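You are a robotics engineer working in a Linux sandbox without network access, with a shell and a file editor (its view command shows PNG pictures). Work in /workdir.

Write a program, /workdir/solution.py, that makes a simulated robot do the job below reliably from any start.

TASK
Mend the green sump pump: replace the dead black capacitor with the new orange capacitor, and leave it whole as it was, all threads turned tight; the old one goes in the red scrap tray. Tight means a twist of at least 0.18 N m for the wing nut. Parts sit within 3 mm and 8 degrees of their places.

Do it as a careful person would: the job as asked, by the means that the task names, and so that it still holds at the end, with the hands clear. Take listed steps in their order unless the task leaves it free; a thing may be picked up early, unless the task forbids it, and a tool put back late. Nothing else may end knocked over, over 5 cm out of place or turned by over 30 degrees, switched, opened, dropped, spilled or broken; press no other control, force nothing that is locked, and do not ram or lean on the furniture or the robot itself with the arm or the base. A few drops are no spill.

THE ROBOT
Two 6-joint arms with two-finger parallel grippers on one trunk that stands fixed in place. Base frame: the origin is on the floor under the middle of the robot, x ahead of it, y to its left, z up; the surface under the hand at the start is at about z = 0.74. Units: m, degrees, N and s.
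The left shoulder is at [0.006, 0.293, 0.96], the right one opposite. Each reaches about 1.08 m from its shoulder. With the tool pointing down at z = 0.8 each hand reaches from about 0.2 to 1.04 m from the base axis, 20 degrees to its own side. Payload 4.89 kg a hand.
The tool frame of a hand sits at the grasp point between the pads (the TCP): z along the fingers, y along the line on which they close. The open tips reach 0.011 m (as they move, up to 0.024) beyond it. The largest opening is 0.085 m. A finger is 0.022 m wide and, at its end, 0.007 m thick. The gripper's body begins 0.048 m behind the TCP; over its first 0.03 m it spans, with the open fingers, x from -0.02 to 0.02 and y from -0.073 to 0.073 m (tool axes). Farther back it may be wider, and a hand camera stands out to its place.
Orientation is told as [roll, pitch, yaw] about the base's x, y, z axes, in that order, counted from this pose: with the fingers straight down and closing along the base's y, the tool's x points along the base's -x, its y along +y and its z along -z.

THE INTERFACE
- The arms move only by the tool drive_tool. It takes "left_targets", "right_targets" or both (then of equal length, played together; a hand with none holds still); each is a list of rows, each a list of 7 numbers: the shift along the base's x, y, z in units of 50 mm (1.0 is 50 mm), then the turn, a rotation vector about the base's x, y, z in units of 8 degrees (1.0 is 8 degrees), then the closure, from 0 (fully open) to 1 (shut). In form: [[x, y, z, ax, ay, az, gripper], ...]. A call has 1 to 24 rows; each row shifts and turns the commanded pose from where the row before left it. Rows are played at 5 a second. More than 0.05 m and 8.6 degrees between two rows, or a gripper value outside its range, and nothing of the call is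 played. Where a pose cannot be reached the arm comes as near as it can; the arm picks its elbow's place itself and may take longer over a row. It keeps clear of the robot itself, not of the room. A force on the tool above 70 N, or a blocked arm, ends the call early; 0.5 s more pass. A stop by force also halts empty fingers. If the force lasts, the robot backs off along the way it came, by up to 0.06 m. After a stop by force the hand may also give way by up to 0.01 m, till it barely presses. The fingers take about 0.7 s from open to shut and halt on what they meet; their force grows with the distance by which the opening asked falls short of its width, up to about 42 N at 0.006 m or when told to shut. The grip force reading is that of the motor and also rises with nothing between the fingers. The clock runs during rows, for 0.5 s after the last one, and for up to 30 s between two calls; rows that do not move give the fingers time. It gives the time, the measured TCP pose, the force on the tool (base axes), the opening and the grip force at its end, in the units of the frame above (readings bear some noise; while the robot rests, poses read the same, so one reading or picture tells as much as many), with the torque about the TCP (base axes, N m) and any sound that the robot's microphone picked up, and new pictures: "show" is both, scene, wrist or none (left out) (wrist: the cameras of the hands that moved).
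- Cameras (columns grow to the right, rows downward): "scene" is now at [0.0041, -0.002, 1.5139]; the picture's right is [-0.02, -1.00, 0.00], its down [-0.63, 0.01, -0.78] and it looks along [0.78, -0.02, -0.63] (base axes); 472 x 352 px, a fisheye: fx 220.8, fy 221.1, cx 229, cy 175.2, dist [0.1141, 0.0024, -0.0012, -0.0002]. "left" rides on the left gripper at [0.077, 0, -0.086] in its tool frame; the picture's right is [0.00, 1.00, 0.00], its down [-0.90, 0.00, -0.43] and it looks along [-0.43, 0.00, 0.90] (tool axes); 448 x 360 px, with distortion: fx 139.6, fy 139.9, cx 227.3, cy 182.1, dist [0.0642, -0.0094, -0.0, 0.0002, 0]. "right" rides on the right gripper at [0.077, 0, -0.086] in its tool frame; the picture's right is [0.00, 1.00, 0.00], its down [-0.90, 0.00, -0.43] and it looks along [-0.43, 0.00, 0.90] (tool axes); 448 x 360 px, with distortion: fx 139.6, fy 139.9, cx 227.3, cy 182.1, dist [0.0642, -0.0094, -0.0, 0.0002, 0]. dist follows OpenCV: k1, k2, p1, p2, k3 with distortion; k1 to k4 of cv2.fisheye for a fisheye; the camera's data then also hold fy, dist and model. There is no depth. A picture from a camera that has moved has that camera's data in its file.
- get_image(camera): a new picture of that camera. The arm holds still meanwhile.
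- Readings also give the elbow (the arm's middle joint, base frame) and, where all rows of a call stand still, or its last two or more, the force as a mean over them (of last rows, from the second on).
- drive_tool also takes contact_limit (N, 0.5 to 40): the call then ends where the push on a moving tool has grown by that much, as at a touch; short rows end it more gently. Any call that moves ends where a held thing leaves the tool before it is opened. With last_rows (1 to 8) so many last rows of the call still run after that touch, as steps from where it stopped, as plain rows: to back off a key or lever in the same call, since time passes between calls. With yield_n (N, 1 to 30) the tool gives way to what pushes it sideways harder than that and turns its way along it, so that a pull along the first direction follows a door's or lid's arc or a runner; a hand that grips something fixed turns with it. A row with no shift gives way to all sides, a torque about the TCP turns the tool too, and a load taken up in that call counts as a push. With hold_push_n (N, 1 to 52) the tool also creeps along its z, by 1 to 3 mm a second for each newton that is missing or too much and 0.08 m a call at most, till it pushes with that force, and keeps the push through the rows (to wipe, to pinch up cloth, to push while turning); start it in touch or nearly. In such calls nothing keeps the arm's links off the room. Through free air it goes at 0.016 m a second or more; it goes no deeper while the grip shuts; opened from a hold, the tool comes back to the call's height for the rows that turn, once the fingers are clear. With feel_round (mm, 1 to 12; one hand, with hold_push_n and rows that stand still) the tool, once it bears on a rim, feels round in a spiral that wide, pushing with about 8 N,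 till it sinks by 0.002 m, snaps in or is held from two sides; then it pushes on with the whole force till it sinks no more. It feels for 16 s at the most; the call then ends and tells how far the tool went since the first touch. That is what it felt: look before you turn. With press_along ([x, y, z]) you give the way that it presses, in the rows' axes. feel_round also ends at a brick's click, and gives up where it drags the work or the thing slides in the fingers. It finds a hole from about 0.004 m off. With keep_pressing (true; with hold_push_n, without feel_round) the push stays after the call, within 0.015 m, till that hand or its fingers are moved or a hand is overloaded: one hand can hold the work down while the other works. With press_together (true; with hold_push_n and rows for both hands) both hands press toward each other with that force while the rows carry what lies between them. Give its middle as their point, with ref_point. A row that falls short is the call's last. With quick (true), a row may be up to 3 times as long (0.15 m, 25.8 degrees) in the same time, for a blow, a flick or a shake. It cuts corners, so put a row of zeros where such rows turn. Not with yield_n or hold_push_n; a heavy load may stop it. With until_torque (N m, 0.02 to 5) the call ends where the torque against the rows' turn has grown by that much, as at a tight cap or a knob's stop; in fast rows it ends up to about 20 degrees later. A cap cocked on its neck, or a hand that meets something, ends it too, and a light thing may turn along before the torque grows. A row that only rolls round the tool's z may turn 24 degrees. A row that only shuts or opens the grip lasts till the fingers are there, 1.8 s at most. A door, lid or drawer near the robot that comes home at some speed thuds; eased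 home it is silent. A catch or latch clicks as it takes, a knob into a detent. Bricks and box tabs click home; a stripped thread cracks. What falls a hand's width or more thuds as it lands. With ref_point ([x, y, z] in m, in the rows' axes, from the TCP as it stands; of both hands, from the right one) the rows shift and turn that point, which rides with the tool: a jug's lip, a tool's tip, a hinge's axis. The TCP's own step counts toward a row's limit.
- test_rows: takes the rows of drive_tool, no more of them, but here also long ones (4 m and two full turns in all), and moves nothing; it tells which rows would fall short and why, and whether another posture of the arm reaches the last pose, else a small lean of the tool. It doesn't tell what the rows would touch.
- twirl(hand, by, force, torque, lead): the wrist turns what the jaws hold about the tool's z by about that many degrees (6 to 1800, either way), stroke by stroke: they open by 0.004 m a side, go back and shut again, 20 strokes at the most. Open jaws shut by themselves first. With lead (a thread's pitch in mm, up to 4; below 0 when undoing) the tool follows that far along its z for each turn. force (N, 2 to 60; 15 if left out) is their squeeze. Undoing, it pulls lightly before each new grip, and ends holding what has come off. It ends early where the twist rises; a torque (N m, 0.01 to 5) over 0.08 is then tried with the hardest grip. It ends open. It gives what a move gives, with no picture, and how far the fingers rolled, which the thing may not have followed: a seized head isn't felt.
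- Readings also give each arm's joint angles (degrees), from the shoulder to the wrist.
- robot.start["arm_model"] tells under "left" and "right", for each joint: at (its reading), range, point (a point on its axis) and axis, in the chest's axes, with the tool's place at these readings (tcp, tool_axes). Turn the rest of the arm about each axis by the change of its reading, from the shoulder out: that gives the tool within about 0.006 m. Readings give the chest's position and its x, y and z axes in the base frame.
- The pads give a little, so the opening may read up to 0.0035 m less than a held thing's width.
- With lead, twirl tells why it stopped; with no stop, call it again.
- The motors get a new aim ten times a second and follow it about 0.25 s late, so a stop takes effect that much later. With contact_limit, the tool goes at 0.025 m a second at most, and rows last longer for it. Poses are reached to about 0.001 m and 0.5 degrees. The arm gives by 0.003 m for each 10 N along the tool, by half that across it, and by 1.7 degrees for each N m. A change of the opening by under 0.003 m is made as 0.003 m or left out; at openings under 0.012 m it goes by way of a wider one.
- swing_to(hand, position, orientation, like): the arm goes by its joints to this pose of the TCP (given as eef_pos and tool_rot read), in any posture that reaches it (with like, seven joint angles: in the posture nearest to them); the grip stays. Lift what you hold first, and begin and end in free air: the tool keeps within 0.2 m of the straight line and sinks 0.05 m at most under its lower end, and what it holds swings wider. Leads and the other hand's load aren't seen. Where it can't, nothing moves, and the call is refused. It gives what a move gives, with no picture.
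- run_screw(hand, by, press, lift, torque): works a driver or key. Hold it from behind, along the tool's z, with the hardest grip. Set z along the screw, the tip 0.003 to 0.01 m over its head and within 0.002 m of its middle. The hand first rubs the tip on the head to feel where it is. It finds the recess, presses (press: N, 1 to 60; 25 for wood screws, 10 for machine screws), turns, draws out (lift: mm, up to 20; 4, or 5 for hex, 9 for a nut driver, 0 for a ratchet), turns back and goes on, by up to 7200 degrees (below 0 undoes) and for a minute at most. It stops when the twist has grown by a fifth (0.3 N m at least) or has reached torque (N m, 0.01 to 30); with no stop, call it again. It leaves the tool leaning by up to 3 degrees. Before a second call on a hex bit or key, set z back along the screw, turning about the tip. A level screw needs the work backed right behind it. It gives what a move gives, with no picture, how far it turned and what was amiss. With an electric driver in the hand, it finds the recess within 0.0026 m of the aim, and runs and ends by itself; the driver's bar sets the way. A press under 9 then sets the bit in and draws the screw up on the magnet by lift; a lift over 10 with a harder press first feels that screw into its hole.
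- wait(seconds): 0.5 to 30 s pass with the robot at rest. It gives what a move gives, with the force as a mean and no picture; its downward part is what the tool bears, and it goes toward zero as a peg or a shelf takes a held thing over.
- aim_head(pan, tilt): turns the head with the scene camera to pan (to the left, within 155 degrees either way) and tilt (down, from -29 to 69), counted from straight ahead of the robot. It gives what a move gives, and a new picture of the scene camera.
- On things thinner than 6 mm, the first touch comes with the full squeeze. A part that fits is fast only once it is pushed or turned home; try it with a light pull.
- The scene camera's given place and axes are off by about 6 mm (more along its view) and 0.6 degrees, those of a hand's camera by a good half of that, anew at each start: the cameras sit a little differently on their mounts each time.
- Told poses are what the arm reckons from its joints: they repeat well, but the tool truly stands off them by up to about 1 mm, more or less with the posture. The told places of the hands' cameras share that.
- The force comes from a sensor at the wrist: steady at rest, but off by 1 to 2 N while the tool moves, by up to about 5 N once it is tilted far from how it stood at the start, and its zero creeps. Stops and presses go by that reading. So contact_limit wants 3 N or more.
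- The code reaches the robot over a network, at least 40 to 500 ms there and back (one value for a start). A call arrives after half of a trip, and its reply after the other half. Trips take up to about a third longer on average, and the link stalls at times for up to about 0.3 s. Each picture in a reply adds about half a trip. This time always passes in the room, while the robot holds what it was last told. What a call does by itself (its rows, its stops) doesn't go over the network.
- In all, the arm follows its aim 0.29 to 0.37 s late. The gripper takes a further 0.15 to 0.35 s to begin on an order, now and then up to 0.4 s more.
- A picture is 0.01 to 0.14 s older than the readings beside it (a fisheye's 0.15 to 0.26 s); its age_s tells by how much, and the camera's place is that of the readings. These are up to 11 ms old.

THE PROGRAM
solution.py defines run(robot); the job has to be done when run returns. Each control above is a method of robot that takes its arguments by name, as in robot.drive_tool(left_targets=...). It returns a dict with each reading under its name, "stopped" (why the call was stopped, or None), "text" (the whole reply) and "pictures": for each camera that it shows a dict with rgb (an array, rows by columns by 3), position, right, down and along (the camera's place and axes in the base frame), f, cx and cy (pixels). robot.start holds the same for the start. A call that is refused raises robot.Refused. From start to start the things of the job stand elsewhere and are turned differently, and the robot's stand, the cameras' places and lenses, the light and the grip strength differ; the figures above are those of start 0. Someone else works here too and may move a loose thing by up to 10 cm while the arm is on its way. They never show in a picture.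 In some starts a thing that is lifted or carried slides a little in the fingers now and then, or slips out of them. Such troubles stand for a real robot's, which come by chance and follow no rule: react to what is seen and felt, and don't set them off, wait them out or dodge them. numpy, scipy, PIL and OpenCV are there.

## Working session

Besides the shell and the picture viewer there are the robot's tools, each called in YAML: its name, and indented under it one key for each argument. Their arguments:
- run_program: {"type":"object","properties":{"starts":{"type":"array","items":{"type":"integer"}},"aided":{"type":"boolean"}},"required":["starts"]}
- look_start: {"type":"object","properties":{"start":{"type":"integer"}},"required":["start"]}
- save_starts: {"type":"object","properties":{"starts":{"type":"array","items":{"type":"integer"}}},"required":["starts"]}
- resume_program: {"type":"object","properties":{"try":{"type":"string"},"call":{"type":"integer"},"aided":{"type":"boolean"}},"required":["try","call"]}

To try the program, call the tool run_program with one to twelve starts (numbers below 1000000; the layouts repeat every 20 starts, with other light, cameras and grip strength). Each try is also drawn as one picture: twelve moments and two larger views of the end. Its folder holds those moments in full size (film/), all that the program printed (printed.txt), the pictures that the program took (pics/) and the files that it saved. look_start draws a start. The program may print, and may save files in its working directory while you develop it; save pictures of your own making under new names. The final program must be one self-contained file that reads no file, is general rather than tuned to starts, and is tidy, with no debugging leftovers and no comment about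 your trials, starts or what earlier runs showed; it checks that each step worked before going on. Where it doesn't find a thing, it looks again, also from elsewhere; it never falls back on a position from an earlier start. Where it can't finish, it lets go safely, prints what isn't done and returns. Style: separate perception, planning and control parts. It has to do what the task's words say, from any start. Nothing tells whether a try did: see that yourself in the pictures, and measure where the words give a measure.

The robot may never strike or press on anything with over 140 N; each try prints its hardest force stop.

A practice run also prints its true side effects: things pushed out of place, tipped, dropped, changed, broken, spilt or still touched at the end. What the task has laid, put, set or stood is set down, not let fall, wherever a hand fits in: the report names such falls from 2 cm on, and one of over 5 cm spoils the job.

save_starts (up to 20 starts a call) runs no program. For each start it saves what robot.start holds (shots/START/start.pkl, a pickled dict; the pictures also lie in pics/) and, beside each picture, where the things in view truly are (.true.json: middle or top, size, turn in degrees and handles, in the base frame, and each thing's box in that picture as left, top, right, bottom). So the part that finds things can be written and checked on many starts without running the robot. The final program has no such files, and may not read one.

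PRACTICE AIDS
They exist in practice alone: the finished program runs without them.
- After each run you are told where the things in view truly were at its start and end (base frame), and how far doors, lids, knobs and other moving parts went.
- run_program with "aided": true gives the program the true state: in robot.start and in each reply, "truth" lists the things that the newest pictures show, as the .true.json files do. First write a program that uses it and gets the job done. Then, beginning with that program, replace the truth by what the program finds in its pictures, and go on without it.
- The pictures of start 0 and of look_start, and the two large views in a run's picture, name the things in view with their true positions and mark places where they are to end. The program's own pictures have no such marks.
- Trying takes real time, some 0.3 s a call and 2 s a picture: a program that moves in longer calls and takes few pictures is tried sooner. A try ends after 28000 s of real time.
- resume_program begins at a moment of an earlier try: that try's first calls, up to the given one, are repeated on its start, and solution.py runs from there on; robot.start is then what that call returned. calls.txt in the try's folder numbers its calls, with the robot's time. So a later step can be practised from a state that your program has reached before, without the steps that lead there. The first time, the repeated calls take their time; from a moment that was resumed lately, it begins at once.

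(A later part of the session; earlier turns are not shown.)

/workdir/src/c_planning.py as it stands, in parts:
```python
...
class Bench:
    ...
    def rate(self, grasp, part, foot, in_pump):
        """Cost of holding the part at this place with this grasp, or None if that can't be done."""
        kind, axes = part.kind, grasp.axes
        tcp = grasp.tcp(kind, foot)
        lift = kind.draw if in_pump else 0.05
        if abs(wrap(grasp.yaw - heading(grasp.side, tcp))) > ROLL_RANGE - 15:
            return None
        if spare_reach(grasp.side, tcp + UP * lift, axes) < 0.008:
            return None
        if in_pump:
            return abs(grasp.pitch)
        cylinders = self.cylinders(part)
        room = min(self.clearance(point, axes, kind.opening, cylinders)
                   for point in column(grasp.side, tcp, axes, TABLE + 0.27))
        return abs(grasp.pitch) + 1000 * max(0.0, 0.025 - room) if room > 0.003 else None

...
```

```bash
cd /workdir && cat src/d_arm.py src/e_job.py
```

```text
# ======================================================================================
# Control: one arm
# ======================================================================================

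class Failure(Exception):
    """The job can't be finished."""


class Mishap(Exception):
    """A step went wrong and may be tried again."""


class Arm:
    """Queues rows for one arm, plays them, and keeps track of the pose that was commanded."""

    def __init__(self, robot, side):
        self.robot, self.side = robot, side
        self.reply = robot.start
        self.rows = []
        self.opening = FULL_OPENING
        self.camera_shift = np.zeros(3)
        self._adopt_readings()

    def reading(self, name):
        return np.asarray(self.reply[f'{self.side}_{name}'], float)

    @property
    def pos(self):
        return self.reading('eef_pos')

    @property
    def axes(self):
        return Rotation.from_euler('xyz', self.reading('tool_rot'), degrees=True).as_matrix() @ tool_axes(0.0)

    @property
    def width(self):
        return float(self.reading('width'))

    @property
    def force(self):
        return self.reading('ft_force')

    @property
    def twist(self):
        """Torque with which a held thing resists being turned clockwise."""
        return float(-self.reading('torque') @ self.axes[:, 2])

    def heard(self, sound):
        return any('heard' in line and sound in line for line in self.reply['text'].splitlines())

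    def _measured_attitude(self):
        axes = self.axes
        level = axes[:2, 2]
        lean = level / max(np.linalg.norm(level), 1e-9) * np.degrees(np.arccos(min(1.0, -axes[2, 2])))
        yaw = bearing((tool_axes(0.0, lean) @ tool_axes(0.0)).T @ -axes[:, 0])
        joint = self.reading('joint angles')[-1]
        rough = heading(self.side, self.pos - 0.242 * axes[:, 2]) + (joint if self.side == 'left' else -joint)
        return rough + wrap(yaw - rough), lean

    def _adopt_readings(self):
        self.aim = self.pos
        self.yaw, self.lean = self._measured_attitude()

    def _follow_readings(self):
        """Lets the commanded pose differ from the measured one by no more than the arm's play."""
        yaw, lean = self._measured_attitude()
        self.aim = self.pos + np.clip(self.aim - self.pos, -0.0005, 0.0005)
        self.yaw = yaw + np.clip(self.yaw - yaw, -0.4, 0.4)
        self.lean = lean + np.clip(self.lean - lean, -0.2, 0.2)

    def _row(self, shift, turn):
        closure = min(1.0, max(0.0, 1 - self.opening / FULL_OPENING))
        self.rows.append([float(value) for value in (*(shift / 0.05), *(turn / 8), closure)])

    def pause(self, rows=1):
        for _ in range(rows):
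            self._row(np.zeros(3), np.zeros(3))
        return self

    def jaws(self, opening):
        if opening != self.opening:
            self.opening = opening
            self.pause()
        return self

    def to(self, pos=None, step=0.04, yaw=None, lean=None):
        """Queues a straight move."""
        pos = self.aim if pos is None else np.asarray(pos, float)
        yaw = self.yaw if yaw is None else yaw
        lean = self.lean if lean is None else np.asarray(lean, float)
        turn = abs(yaw - self.yaw) + np.linalg.norm(lean - self.lean)
        count = int(np.ceil(max(np.linalg.norm(pos - self.aim) / step, turn / 8, 1e-6)))
        before = tool_axes(self.yaw, self.lean)
        for share in np.arange(1, count + 1) / count:
            after = tool_axes(self.yaw + (yaw - self.yaw) * share, self.lean + (lean - self.lean) * share)
            self._row((pos - self.aim) / count, Rotation.from_matrix(after @ before.T).as_rotvec(degrees=True))
            before = after
        self.aim, self.yaw, self.lean = pos, yaw, lean
        return self

    def roll(self, yaw, step=23.5):
        """Queues a turn about the tool's own axis."""
        count = int(np.ceil(abs(yaw - self.yaw) / step))
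        for _ in range(count):
            self._row(np.zeros(3), -tool_axes(0.0, self.lean)[:, 2] * (yaw - self.yaw) / count)
        self.yaw = yaw
        return self

    def play(self, loaded=False, **options):
        """Plays what is queued. Tells what ended it early: 'touch', 'twist', 'empty', 'force' or None."""
        rows, self.rows = self.rows, []
        for first in range(0, len(rows), 24):
            self.reply = self.robot.drive_tool(**{f'{self.side}_targets': rows[first:first + 24]}, **options)
            reason = self.reply['stopped']
            if reason:
                self._adopt_readings()
                for words, name in (('as was asked', 'touch'), ('torque grew', 'twist'), ('left the tool', 'empty')):
                    if words in reason:
                        return name
                return 'force'
        if not loaded:
            self._follow_readings()
        return None

    def legal_yaw(self, yaw, tcp):
        """The same yaw, counted within the wrist's range at this place."""
        middle = heading(self.side, tcp)
        return middle + float(np.clip(wrap(yaw - middle), -ROLL_RANGE, ROLL_RANGE))

    def look(self):
        picture = self.robot.get_image(camera=self.side)['pictures'][self.side]
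        return View(picture, self.axes @ self.camera_shift)


# ======================================================================================
# Control: the steps of the job
# ======================================================================================

FORK_GAP = 0.008          # jaws this far apart drive the wings and leave the nut free to climb
FORK_TIPS = 0.0135
FORK_SLACK = 12.0
FORK_OPEN = 0.040
SEARCH = [(0.0, 0.0)] + [tuple(radius * unit(angle + turn)[:2]) for radius, angles, turn in
                         ((0.0009, (0, 180, 90, 270), 0), (0.0013, (0, 180, 90, 270), 45),
                          (0.0021, range(0, 360, 45), 0)) for angle in angles]


@dataclass
class Load:
    """A part in the fingers: where its foot is in the tool's frame, and how it looked when taken."""
    part: Part
    offset: np.ndarray
    turn: float
    view: 'View'
    axes: np.ndarray
    tcp: np.ndarray


class Job:
    def __init__(self, robot):
        self.robot = robot
        self.arms = {side: Arm(robot, side) for side in ARM_AXIS}
        self.bench = self.main = self.busy = self.load = None
        self.nuts = [Part(NUT, fitted=True) for _ in range(3)]
        self.cover, self.bar, self.cap, self.old = (Part(kind, fitted=True) for kind in (COVER, BAR, CAP, OLD))
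        self.new, self.tray = Part(NEW), Part(TRAY)
        self.views = []

    def steps(self):
        """The job, in the order of the pump's leaflet."""
        steps = [('find the pump', self.survey)]
        steps += [(f'take off wing nut {k + 1}', lambda nut=nut: self.persist(self.remove, nut)) for k, nut in enumerate(self.nuts)]
        steps += [(f'take off the {part.kind.name}', lambda part=part: self.persist(self.remove, part))
                  for part in (self.cover, self.bar, self.cap)]
        steps += [('put the dead capacitor in the tray', self.scrap)]
        steps += [(f'fit the {part.kind.name}', lambda part=part: self.persist(self.refit, part))
                  for part in (self.new, self.cap, self.bar, self.cover)]
        steps += [(f'fit and tighten wing nut {k + 1}', lambda nut=nut: self.persist(self.refit, nut))
                  for k, nut in enumerate(self.nuts)]
        return steps + [('check that the dead capacitor is in the tray', self.scrap)]

    # ---------------------------------------------------------------- moving about

    def use(self, side):
        """Gives that arm, once the other one is out of its way."""
        if self.busy not in (None, side):
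            self.rest(self.arms[self.busy])
        self.busy = side
        return self.arms[side]

    def rest(self, arm):
        self.travel(arm, REST[arm.side], 0.0, (0.0, 0.0))

    def travel(self, arm, tcp, yaw, lean, opening=None):
        """Moves to a pose by way of a height that clears everything between."""
        part = self.load.part if self.load else None
        hang = max(0.03, self.load.offset[2]) if self.load else 0.03
        step, roll_step = (0.03, 14.0) if self.load else (0.045, 23.5)
        yaw = arm.legal_yaw(yaw, tcp)
        top = self.bench.cruise_height(arm.aim, tcp, hang, part) if self.bench else tcp[2]
        start_axes, goal_axes = tool_axes(arm.yaw, arm.lean), tool_axes(yaw, lean)
        for point in column(arm.side, arm.aim, start_axes, top)[1:]:
            arm.to(point, step)
        descent = column(arm.side, tcp, goal_axes, top)[::-1]
        middles = [heading(arm.side, point) for point in (arm.aim, tcp)]
        arm.roll(float(np.clip(yaw, max(middles) - ROLL_RANGE, min(middles) + ROLL_RANGE)), roll_step)
        if opening is not None:
            arm.jaws(opening)
        arm.pause().to(descent[0], step, lean=lean).roll(yaw, roll_step).pause()
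        for point in descent[1:]:
            arm.to(point, step)
        self.expect_free(arm, arm.pause().play())
        if np.linalg.norm(arm.pos - tcp) > 0.002:
            self.expect_free(arm, arm.to(tcp, 0.02, yaw, lean).pause().play())
            if np.linalg.norm(arm.pos - tcp) > 0.004:
                raise Mishap('the arm fell short of its goal')

    def expect_free(self, arm, stop):
        if self.load and (stop == 'empty' or abs(arm.width - self.load.part.kind.width) > 0.005
                          or arm.width < 0.0015):
            raise Mishap(f'the {self.load.part.kind.name} left the fingers')
        if stop and stop != 'empty':
            raise Mishap('the hand met something on its way')

    def lower(self, arm, tcp, limit, beyond=0.0, careful=()):
        """Goes down to tcp, and so far beyond it, till it touches. Tells whether it touched."""
        fine = [tcp[2] + height for height in careful]
        bottom = tcp[2] - beyond
        arm.to(np.append(tcp[:2], arm.aim[2]))
        while arm.aim[2] > bottom + 1e-6:
            near = any(-0.004 < arm.aim[2] - z < 0.008 for z in fine)
            arm.to(np.append(tcp[:2], max(bottom, arm.aim[2] - (0.0012 if near else 0.004))))
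        stop = arm.pause().play(contact_limit=limit)
        if stop != 'touch':
            self.expect_free(arm, stop)
        return stop == 'touch'

    # ---------------------------------------------------------------- looking

    def survey(self):
        """Finds the pump, and what stands around it."""
        for arm in self.arms.values():
            self.rest(arm)
        rough = None
        for pan, tilt in ((0, 48), (30, 48), (-30, 48), (0, 30), (0, 65)):
            view = View(self.robot.aim_head(pan=pan, tilt=tilt)['pictures']['scene'])
            self.views.append(view)
            rough = find_pump(view)
            if rough is not None:
                break
        if rough is None:
            raise Failure('the pump was not found')
        self.bench = Bench(rough, 0.0)
        arm = self.use(working_side(self.bench))
        above = rough + np.array([0.0, 0.0, 0.31])
        self.travel(arm, within_reach(arm.side, above, tool_axes(0.0)), 0.0, (0.0, 0.0), FULL_OPENING)
        view = arm.look()
        self.views.append(view)
        self.bench = bench = Bench(*pump_pose(view, rough))
        self.main = working_side(bench)
        bench.parts = [*self.nuts, self.cover, self.bar, self.cap, self.old, self.new, self.tray]
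        self.set_homes()
        for part in (self.new, self.tray):
            for view in self.views:
                seen = find_part(view, part.kind, bench.centre, 0.5)
                if seen:
                    part.pos, part.yaw = seen
        for nut in self.nuts:
            self.measure_nut(nut)
        studs = np.array([nut.pos for nut in self.nuts])
        bench.centre = np.append(studs.mean(axis=0)[:2], TABLE)
        bench.yaw += np.mean([wrap(bearing(stud - bench.centre) - 120 * k - bench.yaw) for k, stud in enumerate(studs)])
        self.set_homes()
        for nut, stud in zip(self.nuts, studs):
            nut.pos, nut.home = stud, np.append(stud[:2], TABLE + NUT.seat)

    def set_homes(self):
        bench = self.bench
        for k, nut in enumerate(self.nuts):
            nut.home, nut.pos = bench.stud(k, NUT.seat), bench.stud(k, NUT_TIGHT)
        for part in (self.cover, self.bar, self.cap, self.old, self.new):
            part.home = bench.on_pump(0, 0, part.kind.seat)
            if part.fitted:
                part.pos, part.yaw = part.home, bench.yaw + 90

    def stud_grasp(self, nut):
        for pitch in np.arange(0.0, 18.1, 1.5):
            for yaw in sorted(self.bench.yaws(nut, True), key=lambda yaw: abs(wrap(yaw - heading(self.main, nut.home)))):
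                grasp = Grasp(self.main, yaw, pitch)
                if self.bench.rate(grasp, nut, nut.home, True) is not None:
                    return grasp
        raise Failure('a wing nut is out of reach')

    def measure_nut(self, nut):
        self.measure(self.use(self.main), nut, self.stud_grasp(nut))

    def hover(self, part, grasp):
        """TCP from which the hand looks at a part."""
        tcp = grasp.tcp(part.kind, part.pos, part.kind.height + 0.02)
        return within_reach(grasp.side, tcp, grasp.axes)

    def measure(self, arm, part, grasp):
        """Looks at a part from two opposite sides, so that the camera's own offset cancels."""
        tcp = self.hover(part, grasp)
        last = arm.legal_yaw(grasp.yaw, tcp)
        first = arm.legal_yaw(last + 180, tcp)
        cylinders = self.bench.cylinders(part)
        roomy = part.fitted or all(self.bench.clearance(tcp, tool_axes(yaw, grasp.lean), part.kind.opening, cylinders)
                                   > 0.008 for yaw in np.linspace(first, last, 13))
        self.travel(arm, tcp, first if roomy else last, grasp.lean, part.kind.opening)
        sightings = []
        for yaw in ([first, last] if roomy else [last]):
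            if sightings:
                arm.roll(yaw).pause(2).play()
            seen = find_part(arm.look(), part.kind, part.pos, 0.012 if part.fitted else 0.15)
            if seen is None:
                raise Mishap(f'the {part.kind.name} is not where it was')
            moved = flat_distance(seen[0], part.pos) > 0.012
            part.pos, part.yaw = seen
            if moved:
                return False
            sightings.append((*seen, arm.axes))
        if roomy:
            part.pos, part.yaw, shift = merge_sightings(sightings, part.kind)
            arm.camera_shift = arm.camera_shift + shift
        return True

    # ---------------------------------------------------------------- handling parts

    def grip(self, arm, part, grasp):
        """Lowers the open jaws around a part and shuts them on it."""
        kind = part.kind
        tcp = grasp.tcp(kind, part.pos)
        arm.to(np.append(tcp[:2], arm.aim[2]), yaw=arm.legal_yaw(grasp.yaw, tcp), lean=grasp.lean).play()
        if self.lower(arm, tcp, 5.0):
            raise Mishap(f'the fingers met something above the {kind.name}')
        arm.jaws(0.0).pause(2).play(loaded=True)
        if abs(arm.width - kind.width) > min(0.004, 0.5 * kind.width):
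            raise Mishap(f'the fingers did not close on the {kind.name}')
        offset = arm.axes.T @ (part.pos - arm.pos) * (1, 0, 1)
        turn = 0.0 if kind is not COVER else 180.0 * round(wrap(part.yaw - arm.yaw) / 180)
        self.load = Load(part, offset, turn, arm.look(), arm.axes, arm.pos)

    def lift(self, arm):
        """Draws the held part straight up, clear of where it sat."""
        part = self.load.part
        start = arm.aim
        arm.to(start + UP * min(0.012, part.kind.entry + 0.006), 0.003)
        arm.to(start + UP * (part.kind.draw if part.fitted else 0.03), 0.012)
        part.fitted = False
        self.expect_free(arm, arm.play())

    def carry(self, arm, foot, grasp, height):
        """Brings the held part that high over a place. Gives the TCP at which it would stand there."""
        tcp = foot - grasp.axes @ self.load.offset
        self.travel(arm, tcp + UP * height, grasp.yaw, grasp.lean)
        return tcp

    def release(self, arm):
        """Opens the jaws and draws them up off the part."""
        load, self.load = self.load, None
        part = load.part
        part.pos, part.yaw = arm.pos + arm.axes @ load.offset, wrap(arm.yaw + load.turn)
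        arm.jaws(part.kind.opening).pause().play()
        arm.to(arm.aim + UP * (part.kind.height - part.kind.tips + 0.02), 0.012).pause().play()

    def set_down(self, arm, foot, grasp):
        tcp = self.carry(arm, foot, grasp, 0.03)
        arm.look()
        part = self.load.part
        if not self.lower(arm, tcp, 6.0 if part.kind is COVER else 3.5, beyond=0.012, careful=[0.0]):
            raise Mishap(f'the {part.kind.name} found nothing to stand on')
        self.release(arm)
        part.pos = np.append(part.pos[:2], foot[2])
        seen = find_part(arm.look(), part.kind, part.pos, 0.02)
        if seen is None:
            raise Mishap(f'the {part.kind.name} does not stand where it was set down')
        part.pos, part.yaw = seen

    def feel_in(self, arm, tcp):
        """Lowers the held part into its seat, and feels around for the way in if it bears on a rim."""
        kind = self.load.part.kind
        tolerance = 0.004 if kind is BAR else 0.0025
        free_force = arm.force
        for nudge in SEARCH:
            goal = tcp + (*nudge, 0.0)
            for _ in range(4):
                limit = 6.0 if kind is COVER else 4.0
                self.lower(arm, goal, limit, beyond=0.005, careful=[kind.entry, 0.0])
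                height = arm.pos[2] - tcp[2]
                if height < tolerance:
                    return
                push = (arm.force - free_force)[:2]
                if np.linalg.norm(push) < 1.0:
                    break
                goal = np.append(arm.pos[:2] + push / np.linalg.norm(push) * 0.0007, tcp[2])
            self.expect_free(arm, arm.to(np.append(arm.aim[:2], tcp[2] + kind.entry + 0.003), 0.004).play())
        raise Mishap(f'the {kind.name} did not go in')

    def take(self, part, goal, into_pump, sides, max_pitch=12.0):
        """Measures a part, grips and lifts it. Gives the arm, and the grasp to have at the goal."""
        for _ in range(5):
            plans = [self.bench.plan_transfer(side, part, goal, into_pump, max_pitch) for side in sides]
            if not any(plans):
                return None
            _, grasp, _ = min(filter(None, plans), key=lambda plan: plan[0])
            arm = self.use(grasp.side)
            if not self.measure(arm, part, grasp):
                continue
            plan = self.bench.plan_transfer(arm.side, part, goal, into_pump, max_pitch)
            if plan and abs(wrap(plan[1].yaw - grasp.yaw)) < 20:
                self.grip(arm, part, plan[1])
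                self.lift(arm)
                return arm, plan[2]
        raise Mishap(f'the {part.kind.name} did not keep still')

    def park(self, part, sides, next_sides):
        place = self.bench.parking_place(part, {*sides, *next_sides})
        taken = None if place is None else self.take(part, place, False, sides, 12.0 if part.fitted else 24.0)
        if not taken:
            raise Failure(f'no way was found to move the {part.kind.name}')
        self.set_down(taken[0], place, taken[1])

    # ---------------------------------------------------------------- wing nuts

    def fork(self, arm, nut, grasp, turns_out):
        """Brings the open jaws to the height of the wings of a nut that is so many turns out."""
        foot = np.append(nut.home[:2], TABLE + NUT_TIGHT + PITCH * np.clip(turns_out, 0.0, STUD_TURNS - 1))
        return grasp.tcp(NUT, foot, FORK_TIPS)

    def stroke(self, arm, yaw, step=23.5, torque=None):
        """Rolls to this yaw with the wings between the jaws. Tells whether a rising twist ended it."""
        options = {'until_torque': torque} if torque else {}
        for _ in range(4):
            stop = arm.jaws(FORK_GAP).roll(yaw, step).pause().play(loaded=True, contact_limit=12.0, **options)
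            if stop == 'twist':
                return True
            if stop is None:
                break
            if stop != 'empty':
                raise Mishap('the hand met something at a wing nut')
        return False

    def wind_back(self, arm, tcp, yaw, lean, opening=FORK_OPEN):
        """Opens the jaws and rolls them round the standing nut."""
        self.expect_free(arm, arm.jaws(opening).roll(yaw).to(tcp, lean=lean).play())

    def unscrew(self, nut):
        """Turns a wing nut off its thread, and lifts it off the stud."""
        arm, grasp = self.use(self.main), self.stud_grasp(nut)
        middle = heading(arm.side, nut.home)
        low, high = middle - ROLL_RANGE, middle + ROLL_RANGE
        wings = nut.yaw + 90
        self.travel(arm, self.hover(nut, grasp), low + (wings - low) % 180, grasp.lean, FORK_OPEN)
        arm.look()
        if self.lower(arm, self.fork(arm, nut, grasp, nut.turns), 5.0):
            raise Mishap('the fingers met something above a wing nut')
        wings = arm.yaw
        if nut.turns == 0:
            self.stroke(arm, arm.yaw + 35, 7.0)
        for extra in range(6):
            to_go = max(0.0, (STUD_TURNS - 0.3 + extra / 2 - nut.turns) * 360)
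            to_go += (grasp.yaw + 90 - wings - to_go) % 180
            while to_go > 1:
                if wings > high - FORK_SLACK - 1:
                    wings -= 360
                    self.wind_back(arm, self.fork(arm, nut, grasp, nut.turns + 0.5), low, grasp.lean)
                end = max(low, min(high, wings + to_go + FORK_SLACK))
                if self.stroke(arm, end, torque=0.25):
                    raise Mishap('a wing nut jams')
                turned, wings = end - FORK_SLACK - wings, end - FORK_SLACK
                to_go -= turned
                nut.turns += turned / 360
            yaw = arm.legal_yaw(grasp.yaw, nut.home)
            self.wind_back(arm, arm.aim, yaw, grasp.lean, NUT.opening)
            nut.pos = nut.home
            self.grip(arm, nut, grasp)
            stop = arm.to(arm.aim + UP * 0.009, 0.002).play(contact_limit=7.0)
            if stop != 'touch':
                self.expect_free(arm, stop)
                self.lift(arm)
                return arm, grasp
            self.load = None
            wings = low + (wings - low) % 180
            arm.jaws(NUT.opening).to(self.fork(arm, nut, grasp, nut.turns), 0.01).roll(wings).play()
        raise Failure('a wing nut does not come off')

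    def tighten(self, arm, nut, grasp):
        """Runs a nut that sits on its stud down the thread, and turns it till the twist is high enough."""
        middle = heading(arm.side, nut.home)
        low, high = middle - ROLL_RANGE, middle + ROLL_RANGE
        arm.to(self.fork(arm, nut, grasp, STUD_TURNS), 0.01).roll(high - (high - arm.yaw - 90) % 180).pause().play()
        zero = arm.twist
        turns, creep = 0.0, 0.0
        while arm.twist - zero < TIGHT_TORQUE:
            if turns > STUD_TURNS + 4:
                raise Mishap('a wing nut turns without drawing tight')
            if arm.yaw < low + 1:
                back = 180.0 if creep > 0 else 2 * ROLL_RANGE
                self.wind_back(arm, self.fork(arm, nut, grasp, STUD_TURNS - 0.5 - turns), arm.yaw + back, grasp.lean)
                turns += (-back % 180) / 360
            before = arm.yaw
            if creep > 0 or arm.twist - zero > 0.1:
                self.stroke(arm, max(low, before - 5), 2.5)
                creep -= 5
            elif self.stroke(arm, low, 23.5 if turns < STUD_TURNS - 2 else 14.0, 0.12):
                creep = 60.0
            turns += (before - arm.yaw) / 360
        print('tight after', round(turns, 2), round(arm.twist - zero, 2))
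        arm.jaws(FORK_OPEN).pause().play()
        nut.pos = np.append(nut.home[:2], TABLE + NUT_TIGHT)
        arm.to(self.hover(nut, grasp), 0.012).pause().play()
        arm.look()

    # ---------------------------------------------------------------- the steps

    def recover(self, part):
        arm = self.arms[self.busy]
        if self.load and abs(arm.width - part.kind.width) < 0.005:
            place = self.bench.parking_place(part, {self.main})
            part.fitted = False
            arm.to(arm.aim + UP * 0.02, 0.01).play()
            self.set_down(arm, place, Grasp(arm.side, arm.yaw, arm.lean @ unit(arm.yaw)[:2]))
            return
        self.load = None
        arm.jaws(part.kind.opening).to(arm.aim + UP * 0.03, 0.01).pause(3).play()
        seen = find_part(arm.look(), part.kind, arm.pos, 0.07)
        if seen is None:
            raise Failure('lost')
        part.pos, part.yaw = seen
        part.fitted = part.pos[2] > TABLE + 0.1
        print('   found again', part.pos, part.fitted)

    def persist(self, step, part):
        for _ in range(5):
            try:
                return step(part)
            except Mishap as mishap:
                print(f'{mishap}; trying again', self.arms[self.busy].reply['t'])
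                self.recover(part)
        raise Failure('too many mishaps')

    def remove(self, part):
        if not part.fitted:
            return
        if part.kind is NUT:
            place = self.bench.parking_place(part, {self.main})
            arm, grasp = self.unscrew(part)
            self.set_down(arm, place, grasp)
        else:
            self.park(part, [self.main], [self.main])

    def scrap(self):
        old, tray = self.old, self.tray
        side = min(ARM_AXIS, key=lambda side: flat_distance(tray.pos, ARM_AXIS[side]))
        if not old.fitted:
            arm = self.use(side)
            tcp = within_reach(side, tray.pos + UP * 0.2, tool_axes(0.0))
            self.travel(arm, tcp, 0.0, (0.0, 0.0), FULL_OPENING)
            arm.look()
            return
        goal = tray.pos + UP * TRAY_FLOOR
        taken = self.take(old, goal, False, [self.main], 0.0)
        if not taken:
            self.park(old, [self.main], [side])
            taken = self.take(old, goal, False, [side], 24.0)
        arm, grasp = taken
        self.carry(arm, goal, grasp, 0.09)
        seen = find_part(arm.look(), TRAY, tray.pos, 0.15)
        tray.pos, tray.yaw = seen
        self.set_down(arm, tray.pos + UP * TRAY_FLOOR, grasp)

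    def refit(self, part):
        pitch = 18.0 if part.kind is NUT else 0.0
        taken = self.take(part, part.home, True, [self.main], pitch)
        if not taken:
            side = min(ARM_AXIS, key=lambda side: flat_distance(part.pos, ARM_AXIS[side]))
            self.park(part, [side], [self.main])
            taken = self.take(part, part.home, True, [self.main], 18.0)
        arm, grasp = taken
        tcp = self.carry(arm, part.home, grasp, part.kind.entry + 0.012)
        if has_slid(self.load, arm.look(), arm.pos, arm.axes):
            raise Mishap(f'the {part.kind.name} slid in the fingers')
        self.feel_in(arm, tcp)
        part.fitted = True
        if part.kind is NUT:
            self.load = None
            arm.jaws(NUT.opening).pause().play()
            self.tighten(arm, part, grasp)
            return
        self.release(arm)
        part.pos = part.home
        if part.kind is BAR:
            self.snap_bar(arm)
        arm.look()

    def snap_bar(self, arm):
        top = self.bar.home + UP * (BAR.height + fingertip_reach(0.0))
        arm.jaws(0.0).play()
        self.lower(arm, top, 4.0, beyond=0.004, careful=[0.002])
        for _ in range(8):
            arm.to(arm.aim - UP * 0.002, 0.001).pause().play(loaded=True)
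            if arm.heard('snap') or arm.force[2] > 34:
                break
        arm.to(top + UP * 0.02, 0.006).play()
        arm.jaws(BAR.opening).pause().play()


def run(robot):
    job = Job(robot)
    steps = job.steps()
    for done, (name, step) in enumerate(steps):
        try:
            step()
        except (Mishap, Failure, robot.Refused) as trouble:
            print(f'Stopped: {trouble}. Not done: ' + '; '.join(name for name, _ in steps[done:]))
            break
    else:
        job.rest(job.arms[job.busy])
        print('The pump is mended.')
```

```bash
cd /workdir && cat dev/stub.py dev/dbg.py dev/mk.sh dev/show.py dev/base.py dev/mont.py
```

```text
# dev-only perception stub (truth)
LAST = {}
class View:
    def __init__(self, pic, shift=None):
        self.pic = pic; self.truth = LAST['truth']
NAMES = {'wing nut':'wing nut','cover':'cover','clamp bar':'bar','cushion cap':'cushion','dead capacitor':'black','new capacitor':'orange','scrap tray':'tray'}
def _things(view, kind):
    out=[]
    for t in view.truth:
        if NAMES[kind.name] in t['name']:
            if 'top' in t: p=np.array([*t['top'][:2],TABLE])
            elif kind is COVER: p=np.array([*t['handles'][0][:2],t['foot_top_z'][0]])
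            else: p=np.array([*t['centre'][:2],t['foot_top_z'][0]])
            out.append((p,t['yaw']+(180 if kind is COVER else 90 if kind is NUT else 0),t.get('tilt',0)))
    return out
def find_part(view, kind, near, radius):
    c=[t for t in _things(view,kind) if flat_distance(t[0],near)<radius and t[2]<10]
    if not c:
        print('   not found',kind.name,near,_things(view,kind)); return None
    return min(c,key=lambda t:flat_distance(t[0],near))[:2]
def find_pump(view):
    c=_things(view,COVER)
    return np.array([*c[0][0][:2],TABLE]) if c else None
def pump_pose(view, rough): return find_pump(view), 0.0
def merge_sightings(s, kind): return s[-1][0], s[-1][1], np.zeros(3)
def has_slid(load, view, pos, axes):
    c=_things(view,load.part.kind); e=pos+axes@load.offset
    if c:
        t=min(c,key=lambda t:np.linalg.norm(t[0]-e)); print('   in hand',load.part.kind.name,np.round((t[0]-e)*1000,1),t[2]) if np.abs(t[0]-e).max()>0.002 or t[2]>2 else 0
        return np.abs(t[0]-e).max()>0.0025 or t[2]>4
    return False


# ---------------- dev-only logging wrapper
import inspect, pickle, traceback, time
class Spy:
    def __init__(s, robot):
        s._r=robot; s.start=robot.start; s.Refused=robot.Refused; s.log=[]; s.n=0
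        LAST['truth']=robot.start.get('truth',[])
    def __getattr__(s, name):
        f=getattr(s._r,name)
        def call(**kw):
            tags=[]; fr=inspect.currentframe().f_back; part=None
            while fr and fr.f_code.co_name not in ('run','_run'):
                tags.append(fr.f_code.co_name); p=fr.f_locals.get('part') or fr.f_locals.get('nut')
                if part is None and isinstance(p,Part): part=(p.kind.name,None if p.pos is None else p.pos.copy(),p.yaw,p.fitted)
                fr=fr.f_back
            s.n+=1
            res=f(**kw)
            LAST['truth']=res.get('truth',[])
            e={k:v for k,v in res.items() if k!='pictures'}
            e['pics']={c:{k:v for k,v in p.items() if k!='rgb'} for c,p in (res.get('pictures') or {}).items()}
            e.update(n=s.n,fn=name,kw=kw,tags=tags[::-1],part=part)
            job=LAST.get('job')
            if job and job.load: e['load']=(job.load.part.kind.name,job.load.offset.copy())
            s.log.append(e)
            return res
        return call
_run=run
_init=Job.__init__
def _spy_init(self,robot):
    _init(self,robot); LAST['job']=self
Job.__init__=_spy_init
def run(robot):
    spy=Spy(robot); t0=time.process_time()
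    try: _run(spy)
    except Exception: traceback.print_exc()
    finally:
        pickle.dump(spy.log,open('log.pkl','wb'))
        print('calls',spy.n,'t',max(e.get('t',0) for e in spy.log),'cpu',round(time.process_time()-t0,1))
#!/bin/bash
cd /workdir
case $1 in
 stub) cat src/a_head.py dev/stub.py src/c_planning.py src/d_arm.py src/e_job.py dev/dbg.py > solution.py;;
 dev) cat src/a_head.py src/b_perception.py src/c_planning.py src/d_arm.py src/e_job.py > solution.py; echo "LAST = {}" >> solution.py; cat dev/dbg.py >> solution.py;;
 final) cat src/a_head.py src/b_perception.py src/c_planning.py src/d_arm.py src/e_job.py > solution.py;;
esac
python3 -c "import solution" && echo built
import sys,pickle,numpy as np,glob
def rd(run): return pickle.load(open(glob.glob(f'/workdir/runs/{run}*/log.pkl')[0],'rb'))
def line(e,names=()):
    h='left' if 'left_targets' in e['kw'] or e['kw'].get('camera')=='left' else 'right'
    s=f"{e['n']:3d} {'/'.join(t for t in e['tags'] if t not in ('play','<lambda>'))[-34:]:34s}"
    if h+'_eef_pos' in e:
        f=lambda k,d=1,m=1:' '.join(f'{x*m:.{d}f}' for x in e[h+'_'+k])
        s+=f" {h[0]} t{e['t']:.0f} p[{f('eef_pos',1,1000)}] r[{f('tool_rot')}] F[{f('ft_force')}] T[{f('torque',2)}] w{e[h+'_width']*1000:.1f} g{e[h+'_finger_force']:.0f}"
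        st=e['stopped'] or ''
        if st: s+=' STOP '+st.replace('stopped in row','r').replace('the force on the tool changed by as much as was asked','touch').split(';')[0][:50]
        s+=''.join(' '+l for l in e['text'].split('\n') if 'heard' in l or 'reach' in l)[:120]
    for t in e.get('truth',[]):
        if any(n in t['name'] for n in names): s+=f" | {t['name'][-9:]} {t.get('centre',t.get('top'))} {t['yaw']} {t.get('tilt')}"
    return s
if __name__=='__main__':
    L=rd(sys.argv[1]); a,b=int(sys.argv[2]),int(sys.argv[3])
    for e in L:
        if a<=e['n']<=b: print(line(e,sys.argv[4:]))
import numpy as np, cv2, json, pickle
from scipy.spatial.transform import Rotation as Rot
from PIL import Image
R0 = np.diag([-1.0, 1.0, -1.0])
def rpy2R(rpy): return Rot.from_euler('xyz', rpy, degrees=True).as_matrix() @ R0
def R2rpy(R): return Rot.from_matrix(R @ R0.T).as_euler('xyz', degrees=True)
class Cam:
    def __init__(s, p):
        s.p=np.array(p['position'],float)
        R=np.array([p['right'],p['down'],p['along']],float).T
        u,_,v=np.linalg.svd(R); s.R=u@v
        s.K=np.array([[p['f'],0,p['cx']],[0,p.get('fy',p['f']),p['cy']],[0,0,1.]])
        s.d=np.array(p['dist'],float); s.fish=p['model']=='fisheye'; s.rgb=p.get('rgb')
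    def project(s,P):
        P=np.asarray(P,float); Q=((P.reshape(-1,3)-s.p)@s.R)
        if s.fish:
            uv,_=cv2.fisheye.projectPoints(Q.reshape(-1,1,3),np.zeros(3),np.zeros(3),s.K,s.d)
        else:
            uv,_=cv2.projectPoints(Q.reshape(-1,1,3),np.zeros(3),np.zeros(3),s.K,s.d)
        return uv.reshape(P.shape[:-1]+(2,))
    def ray(s,uv):
        uv=np.asarray(uv,float); x=uv.reshape(-1,1,2)
        n=cv2.fisheye.undistortPoints(x,s.K,s.d) if s.fish else cv2.undistortPointsIter(x,s.K,s.d,None,None,(3,50,1e-9))
        n=np.c_[n.reshape(-1,2),np.ones(len(x))]@s.R.T
        return (n/np.linalg.norm(n,axis=1,keepdims=True)).reshape(uv.shape[:-1]+(3,))
    def onz(s,uv,z):
        r=s.ray(uv); return s.p+r*((z-s.p[2])/r[...,2])[...,None]
def load(path):
    p=json.load(open(path[:-4]+'.json')); p['rgb']=np.array(Image.open(path).convert('RGB')); return Cam(p)
import sys
from PIL import Image
def mont(out,files,cols,scale,crop=None):
    ims=[Image.open(f).convert('RGB') for f in files]
    if crop: ims=[i.crop(crop) for i in ims]
    ims=[i.resize((int(i.width*scale),int(i.height*scale)),Image.LANCZOS) for i in ims]
    w=max(i.width for i in ims);h=max(i.height for i in ims)
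    W=Image.new('RGB',(w*cols,h*((len(ims)+cols-1)//cols)))
    for k,i in enumerate(ims): W.paste(i,(w*(k%cols),h*(k//cols)))
    W.save(out)
if __name__=='__main__':
    crop=None if sys.argv[4]=='-' else tuple(map(int,sys.argv[4].split(',')))
    mont(sys.argv[1],sys.argv[5:],int(sys.argv[2]),float(sys.argv[3]),crop)
```

```bash
cd /workdir && ls runs && ls runs/018_start1* | head -20 && ls runs/018_start1/pics | head -80 && cat runs/018_start1/printed.txt && cat shots/1/pics/*scene.true.json | head -150
```

```text
002_start1
003_start5
004_start5
005_start5
006_start5
007_start5
008_start5
009_start5
010_start5
011_start5
012_start0
013_start0
014_start0
015_start0
016_start0
017_start0
017_start1
017_start10
017_start11
017_start2
017_start3
017_start4
017_start5
017_start6
017_start7
017_start8
017_start9
018_start0
018_start1
018_start12
018_start17
018_start18
018_start19
018_start2
018_start5
018_start6
018_start9
runs/018_start1:
calls.txt
film
film.png
log.pkl
pics
printed.txt
solution.py

runs/018_start12:
calls.txt
film
film.png
log.pkl
pics
printed.txt
solution.py

runs/018_start17:
calls.txt
000_left.json
000_left.png
000_right.json
000_right.png
000_scene.json
000_scene.png
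004_scene.json
004_scene.png
006_left.json
006_left.png
009_left.json
009_left.png
011_left.json
011_left.png
014_left.json
014_left.png
016_left.json
016_left.png
019_left.json
019_left.png
021_left.json
021_left.png
024_left.json
024_left.png
053_left.json
053_left.png
063_left.json
063_left.png
070_left.json
070_left.png
075_left.json
075_left.png
077_left.json
077_left.png
104_left.json
104_left.png
113_left.json
113_left.png
118_left.json
118_left.png
122_left.json
122_left.png
125_left.json
125_left.png
150_left.json
150_left.png
154_left.json
154_left.png
159_left.json
159_left.png
161_left.json
161_left.png
163_left.json
163_left.png
168_left.json
168_left.png
171_left.json
171_left.png
175_left.json
175_left.png
178_left.json
178_left.png
180_left.json
180_left.png
184_left.json
184_left.png
188_left.json
188_left.png
193_left.json
193_left.png
196_left.json
196_left.png
198_left.json
198_left.png
202_left.json
202_left.png
206_left.json
206_left.png
210_left.json
210_left.png
Traceback (most recent call last):
  File "solution.py", line 970, in run
    try: _run(spy)
         ~~~~^^^^^
  File "solution.py", line 929, in run
    step()
    ~~~~^^
  File "solution.py", line 882, in scrap
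    arm, grasp = taken
    ^^^^^^^^^^
TypeError: cannot unpack non-iterable NoneType object
calls 190 t 454.7 cpu 1.4
{"time_s": 0.0, "things": [{"name": "new orange capacitor", "centre": [0.726, -0.151, 0.767], "size": [0.03, 0.03, 0.055], "yaw": 35.0, "tilt": 0, "foot_top_z": [0.74, 0.795], "box": [317, 288, 327, 302]}, {"name": "sump pump cover", "centre": [0.807, 0.02, 0.918], "size": [0.137, 0.132, 0.092], "yaw": -90.0, "tilt": 0, "foot_top_z": [0.872, 0.964], "handles": [[0.795, 0.02, 0.956]], "box": [271, 243, 306, 271]}, {"name": "wing nut", "centre": [0.863, 0.02, 0.93], "size": [0.032, 0.015, 0.02], "yaw": -90.0, "tilt": 0, "foot_top_z": [0.92, 0.94]}, {"name": "wing nut", "centre": [0.761, 0.079, 0.93], "size": [0.032, 0.015, 0.02], "yaw": -90.0, "tilt": 0, "foot_top_z": [0.92, 0.94]}, {"name": "wing nut", "centre": [0.761, -0.039, 0.93], "size": [0.032, 0.015, 0.02], "yaw": -90.0, "tilt": 0, "foot_top_z": [0.92, 0.94]}, {"name": "red scrap tray", "top": [0.795, 0.273, 0.744], "size": [0.104, 0.134], "yaw": -68.0}]}
```

View /workdir/start0/pics/000_scene.png

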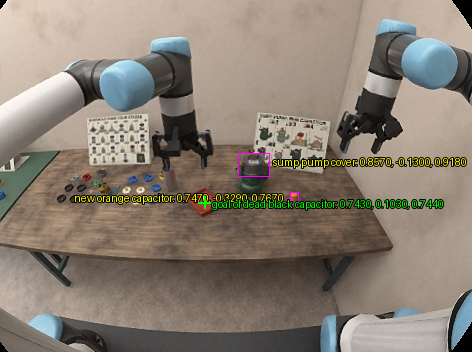

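```bash
cd /workdir && python3 - <<'E'
import re
s=open('src/c_planning.py').read()
s=s.replace("""        cylinders = self.cylinders(part)
        room = min(""","""        cylinders = self.cylinders(part)
        cylinders = cylinders[np.linalg.norm(cylinders[:, :2] - foot[:2], axis=1) + 0.05 > cylinders[:, 2]]
        room = min(""")
open('src/c_planning.py','w').write(s)
E
cat tab.py; python3 tab.py | head -30; dev/mk.sh stub
```

```text
import json,glob,pickle,numpy as np
for s in range(20):
    seen={}
    for c in ['scene','left','right']:
        for t in json.load(open(f'shots/{s}/pics/000_{c}.true.json'))['things']:
            key=(t['name'],tuple(t.get('centre',t.get('top'))))
            seen[key]=t
    st=pickle.load(open(f'shots/{s}/start.pkl','rb'))
    print('---',s,st['head pan, tilt'],st['left_eef_pos'],st['right_eef_pos'])
    for k,t in seen.items():
        print('  ',k,t['size'],t['yaw'],t.get('tilt'),t.get('foot_top_z'),t.get('handles',''))
--- 0 [-1.3, 39.1] [0.4636, 0.1009, 1.1801] [0.4432, -0.3441, 1.2417]
   ('new orange capacitor', (0.747, -0.329, 0.767)) [0.03, 0.03, 0.055] -178.0 0 [0.74, 0.795] 
   ('sump pump cover', (0.857, -0.13, 0.918)) [0.137, 0.132, 0.092] -90.0 0 [0.872, 0.964] [[0.845, -0.13, 0.956]]
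   ('wing nut', (0.913, -0.13, 0.93)) [0.032, 0.015, 0.02] -90.0 0 [0.92, 0.94] 
   ('wing nut', (0.811, -0.071, 0.93)) [0.032, 0.015, 0.02] -90.0 0 [0.92, 0.94] 
   ('wing nut', (0.811, -0.189, 0.93)) [0.032, 0.015, 0.02] -90.0 0 [0.92, 0.94] 
   ('red scrap tray', (0.743, 0.103, 0.744)) [0.104, 0.134] -55.0 None None 
--- 1 [18.6, 20.2] [0.519, 0.2128, 1.1598] [0.534, -0.1695, 1.163]
   ('new orange capacitor', (0.726, -0.151, 0.767)) [0.03, 0.03, 0.055] 35.0 0 [0.74, 0.795] 
   ('sump pump cover', (0.807, 0.02, 0.918)) [0.137, 0.132, 0.092] -90.0 0 [0.872, 0.964] [[0.795, 0.02, 0.956]]
   ('wing nut', (0.863, 0.02, 0.93)) [0.032, 0.015, 0.02] -90.0 0 [0.92, 0.94] 
   ('wing nut', (0.761, 0.079, 0.93)) [0.032, 0.015, 0.02] -90.0 0 [0.92, 0.94] 
   ('wing nut', (0.761, -0.039, 0.93)) [0.032, 0.015, 0.02] -90.0 0 [0.92, 0.94] 
   ('red scrap tray', (0.795, 0.273, 0.744)) [0.104, 0.134] -68.0 None None 
--- 2 [24.7, 39.7] [0.5759, 0.3321, 1.1548] [0.5465, -0.2439, 1.1759]
   ('new orange capacitor', (0.813, 0.031, 0.767)) [0.03, 0.03, 0.055] 0.0 0 [0.74, 0.795] 
   ('sump pump cover', (0.707, 0.02, 0.918)) [0.137, 0.132, 0.092] -90.0 0 [0.872, 0.964] [[0.695, 0.02, 0.956]]
   ('wing nut', (0.763, 0.02, 0.93)) [0.032, 0.015, 0.02] -90.0 0 [0.92, 0.94] 
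   ('wing nut', (0.661, 0.079, 0.93)) [0.032, 0.015, 0.02] -90.0 0 [0.92, 0.94] 
   ('wing nut', (0.661, -0.039, 0.93)) [0.032, 0.015, 0.02] -90.0 0 [0.92, 0.94] 
   ('red scrap tray', (0.638, 0.235, 0.744)) [0.104, 0.134] -75.0 None None 
   ('casing tube', (0.705, 0.43, 0.809)) [0.06, 0.06, 0.137] -90.0 0 [0.74, 0.877] 
   ('red scrap tray', (0.638, 0.235, 0.755)) [0.11, 0.14, 0.03] -75.0 0 [0.74, 0.77] 
--- 3 [-8.0, 52.0] [0.518, 0.2141, 1.2181] [0.5325, -0.2792, 1.2125]
   ('new orange capacitor', (0.782, 0.01, 0.767)) [0.03, 0.03, 0.055] 137.0 0 [0.74, 0.795] 
   ('sump pump cover', (0.657, -0.08, 0.918)) [0.137, 0.132, 0.092] -90.0 0 [0.872, 0.964] [[0.645, -0.08, 0.956]]
   ('wing nut', (0.713, -0.08, 0.93)) [0.032, 0.015, 0.02] -90.0 0 [0.92, 0.94] 
   ('wing nut', (0.611, -0.021, 0.93)) [0.032, 0.015, 0.02] -90.0 0 [0.92, 0.94] 
   ('wing nut', (0.611, -0.139, 0.93)) [0.032, 0.015, 0.02] -90.0 0 [0.92, 0.94] 
   ('red scrap tray', (0.513, 0.118, 0.744)) [0.104, 0.134] -59.0 None None 
built
```

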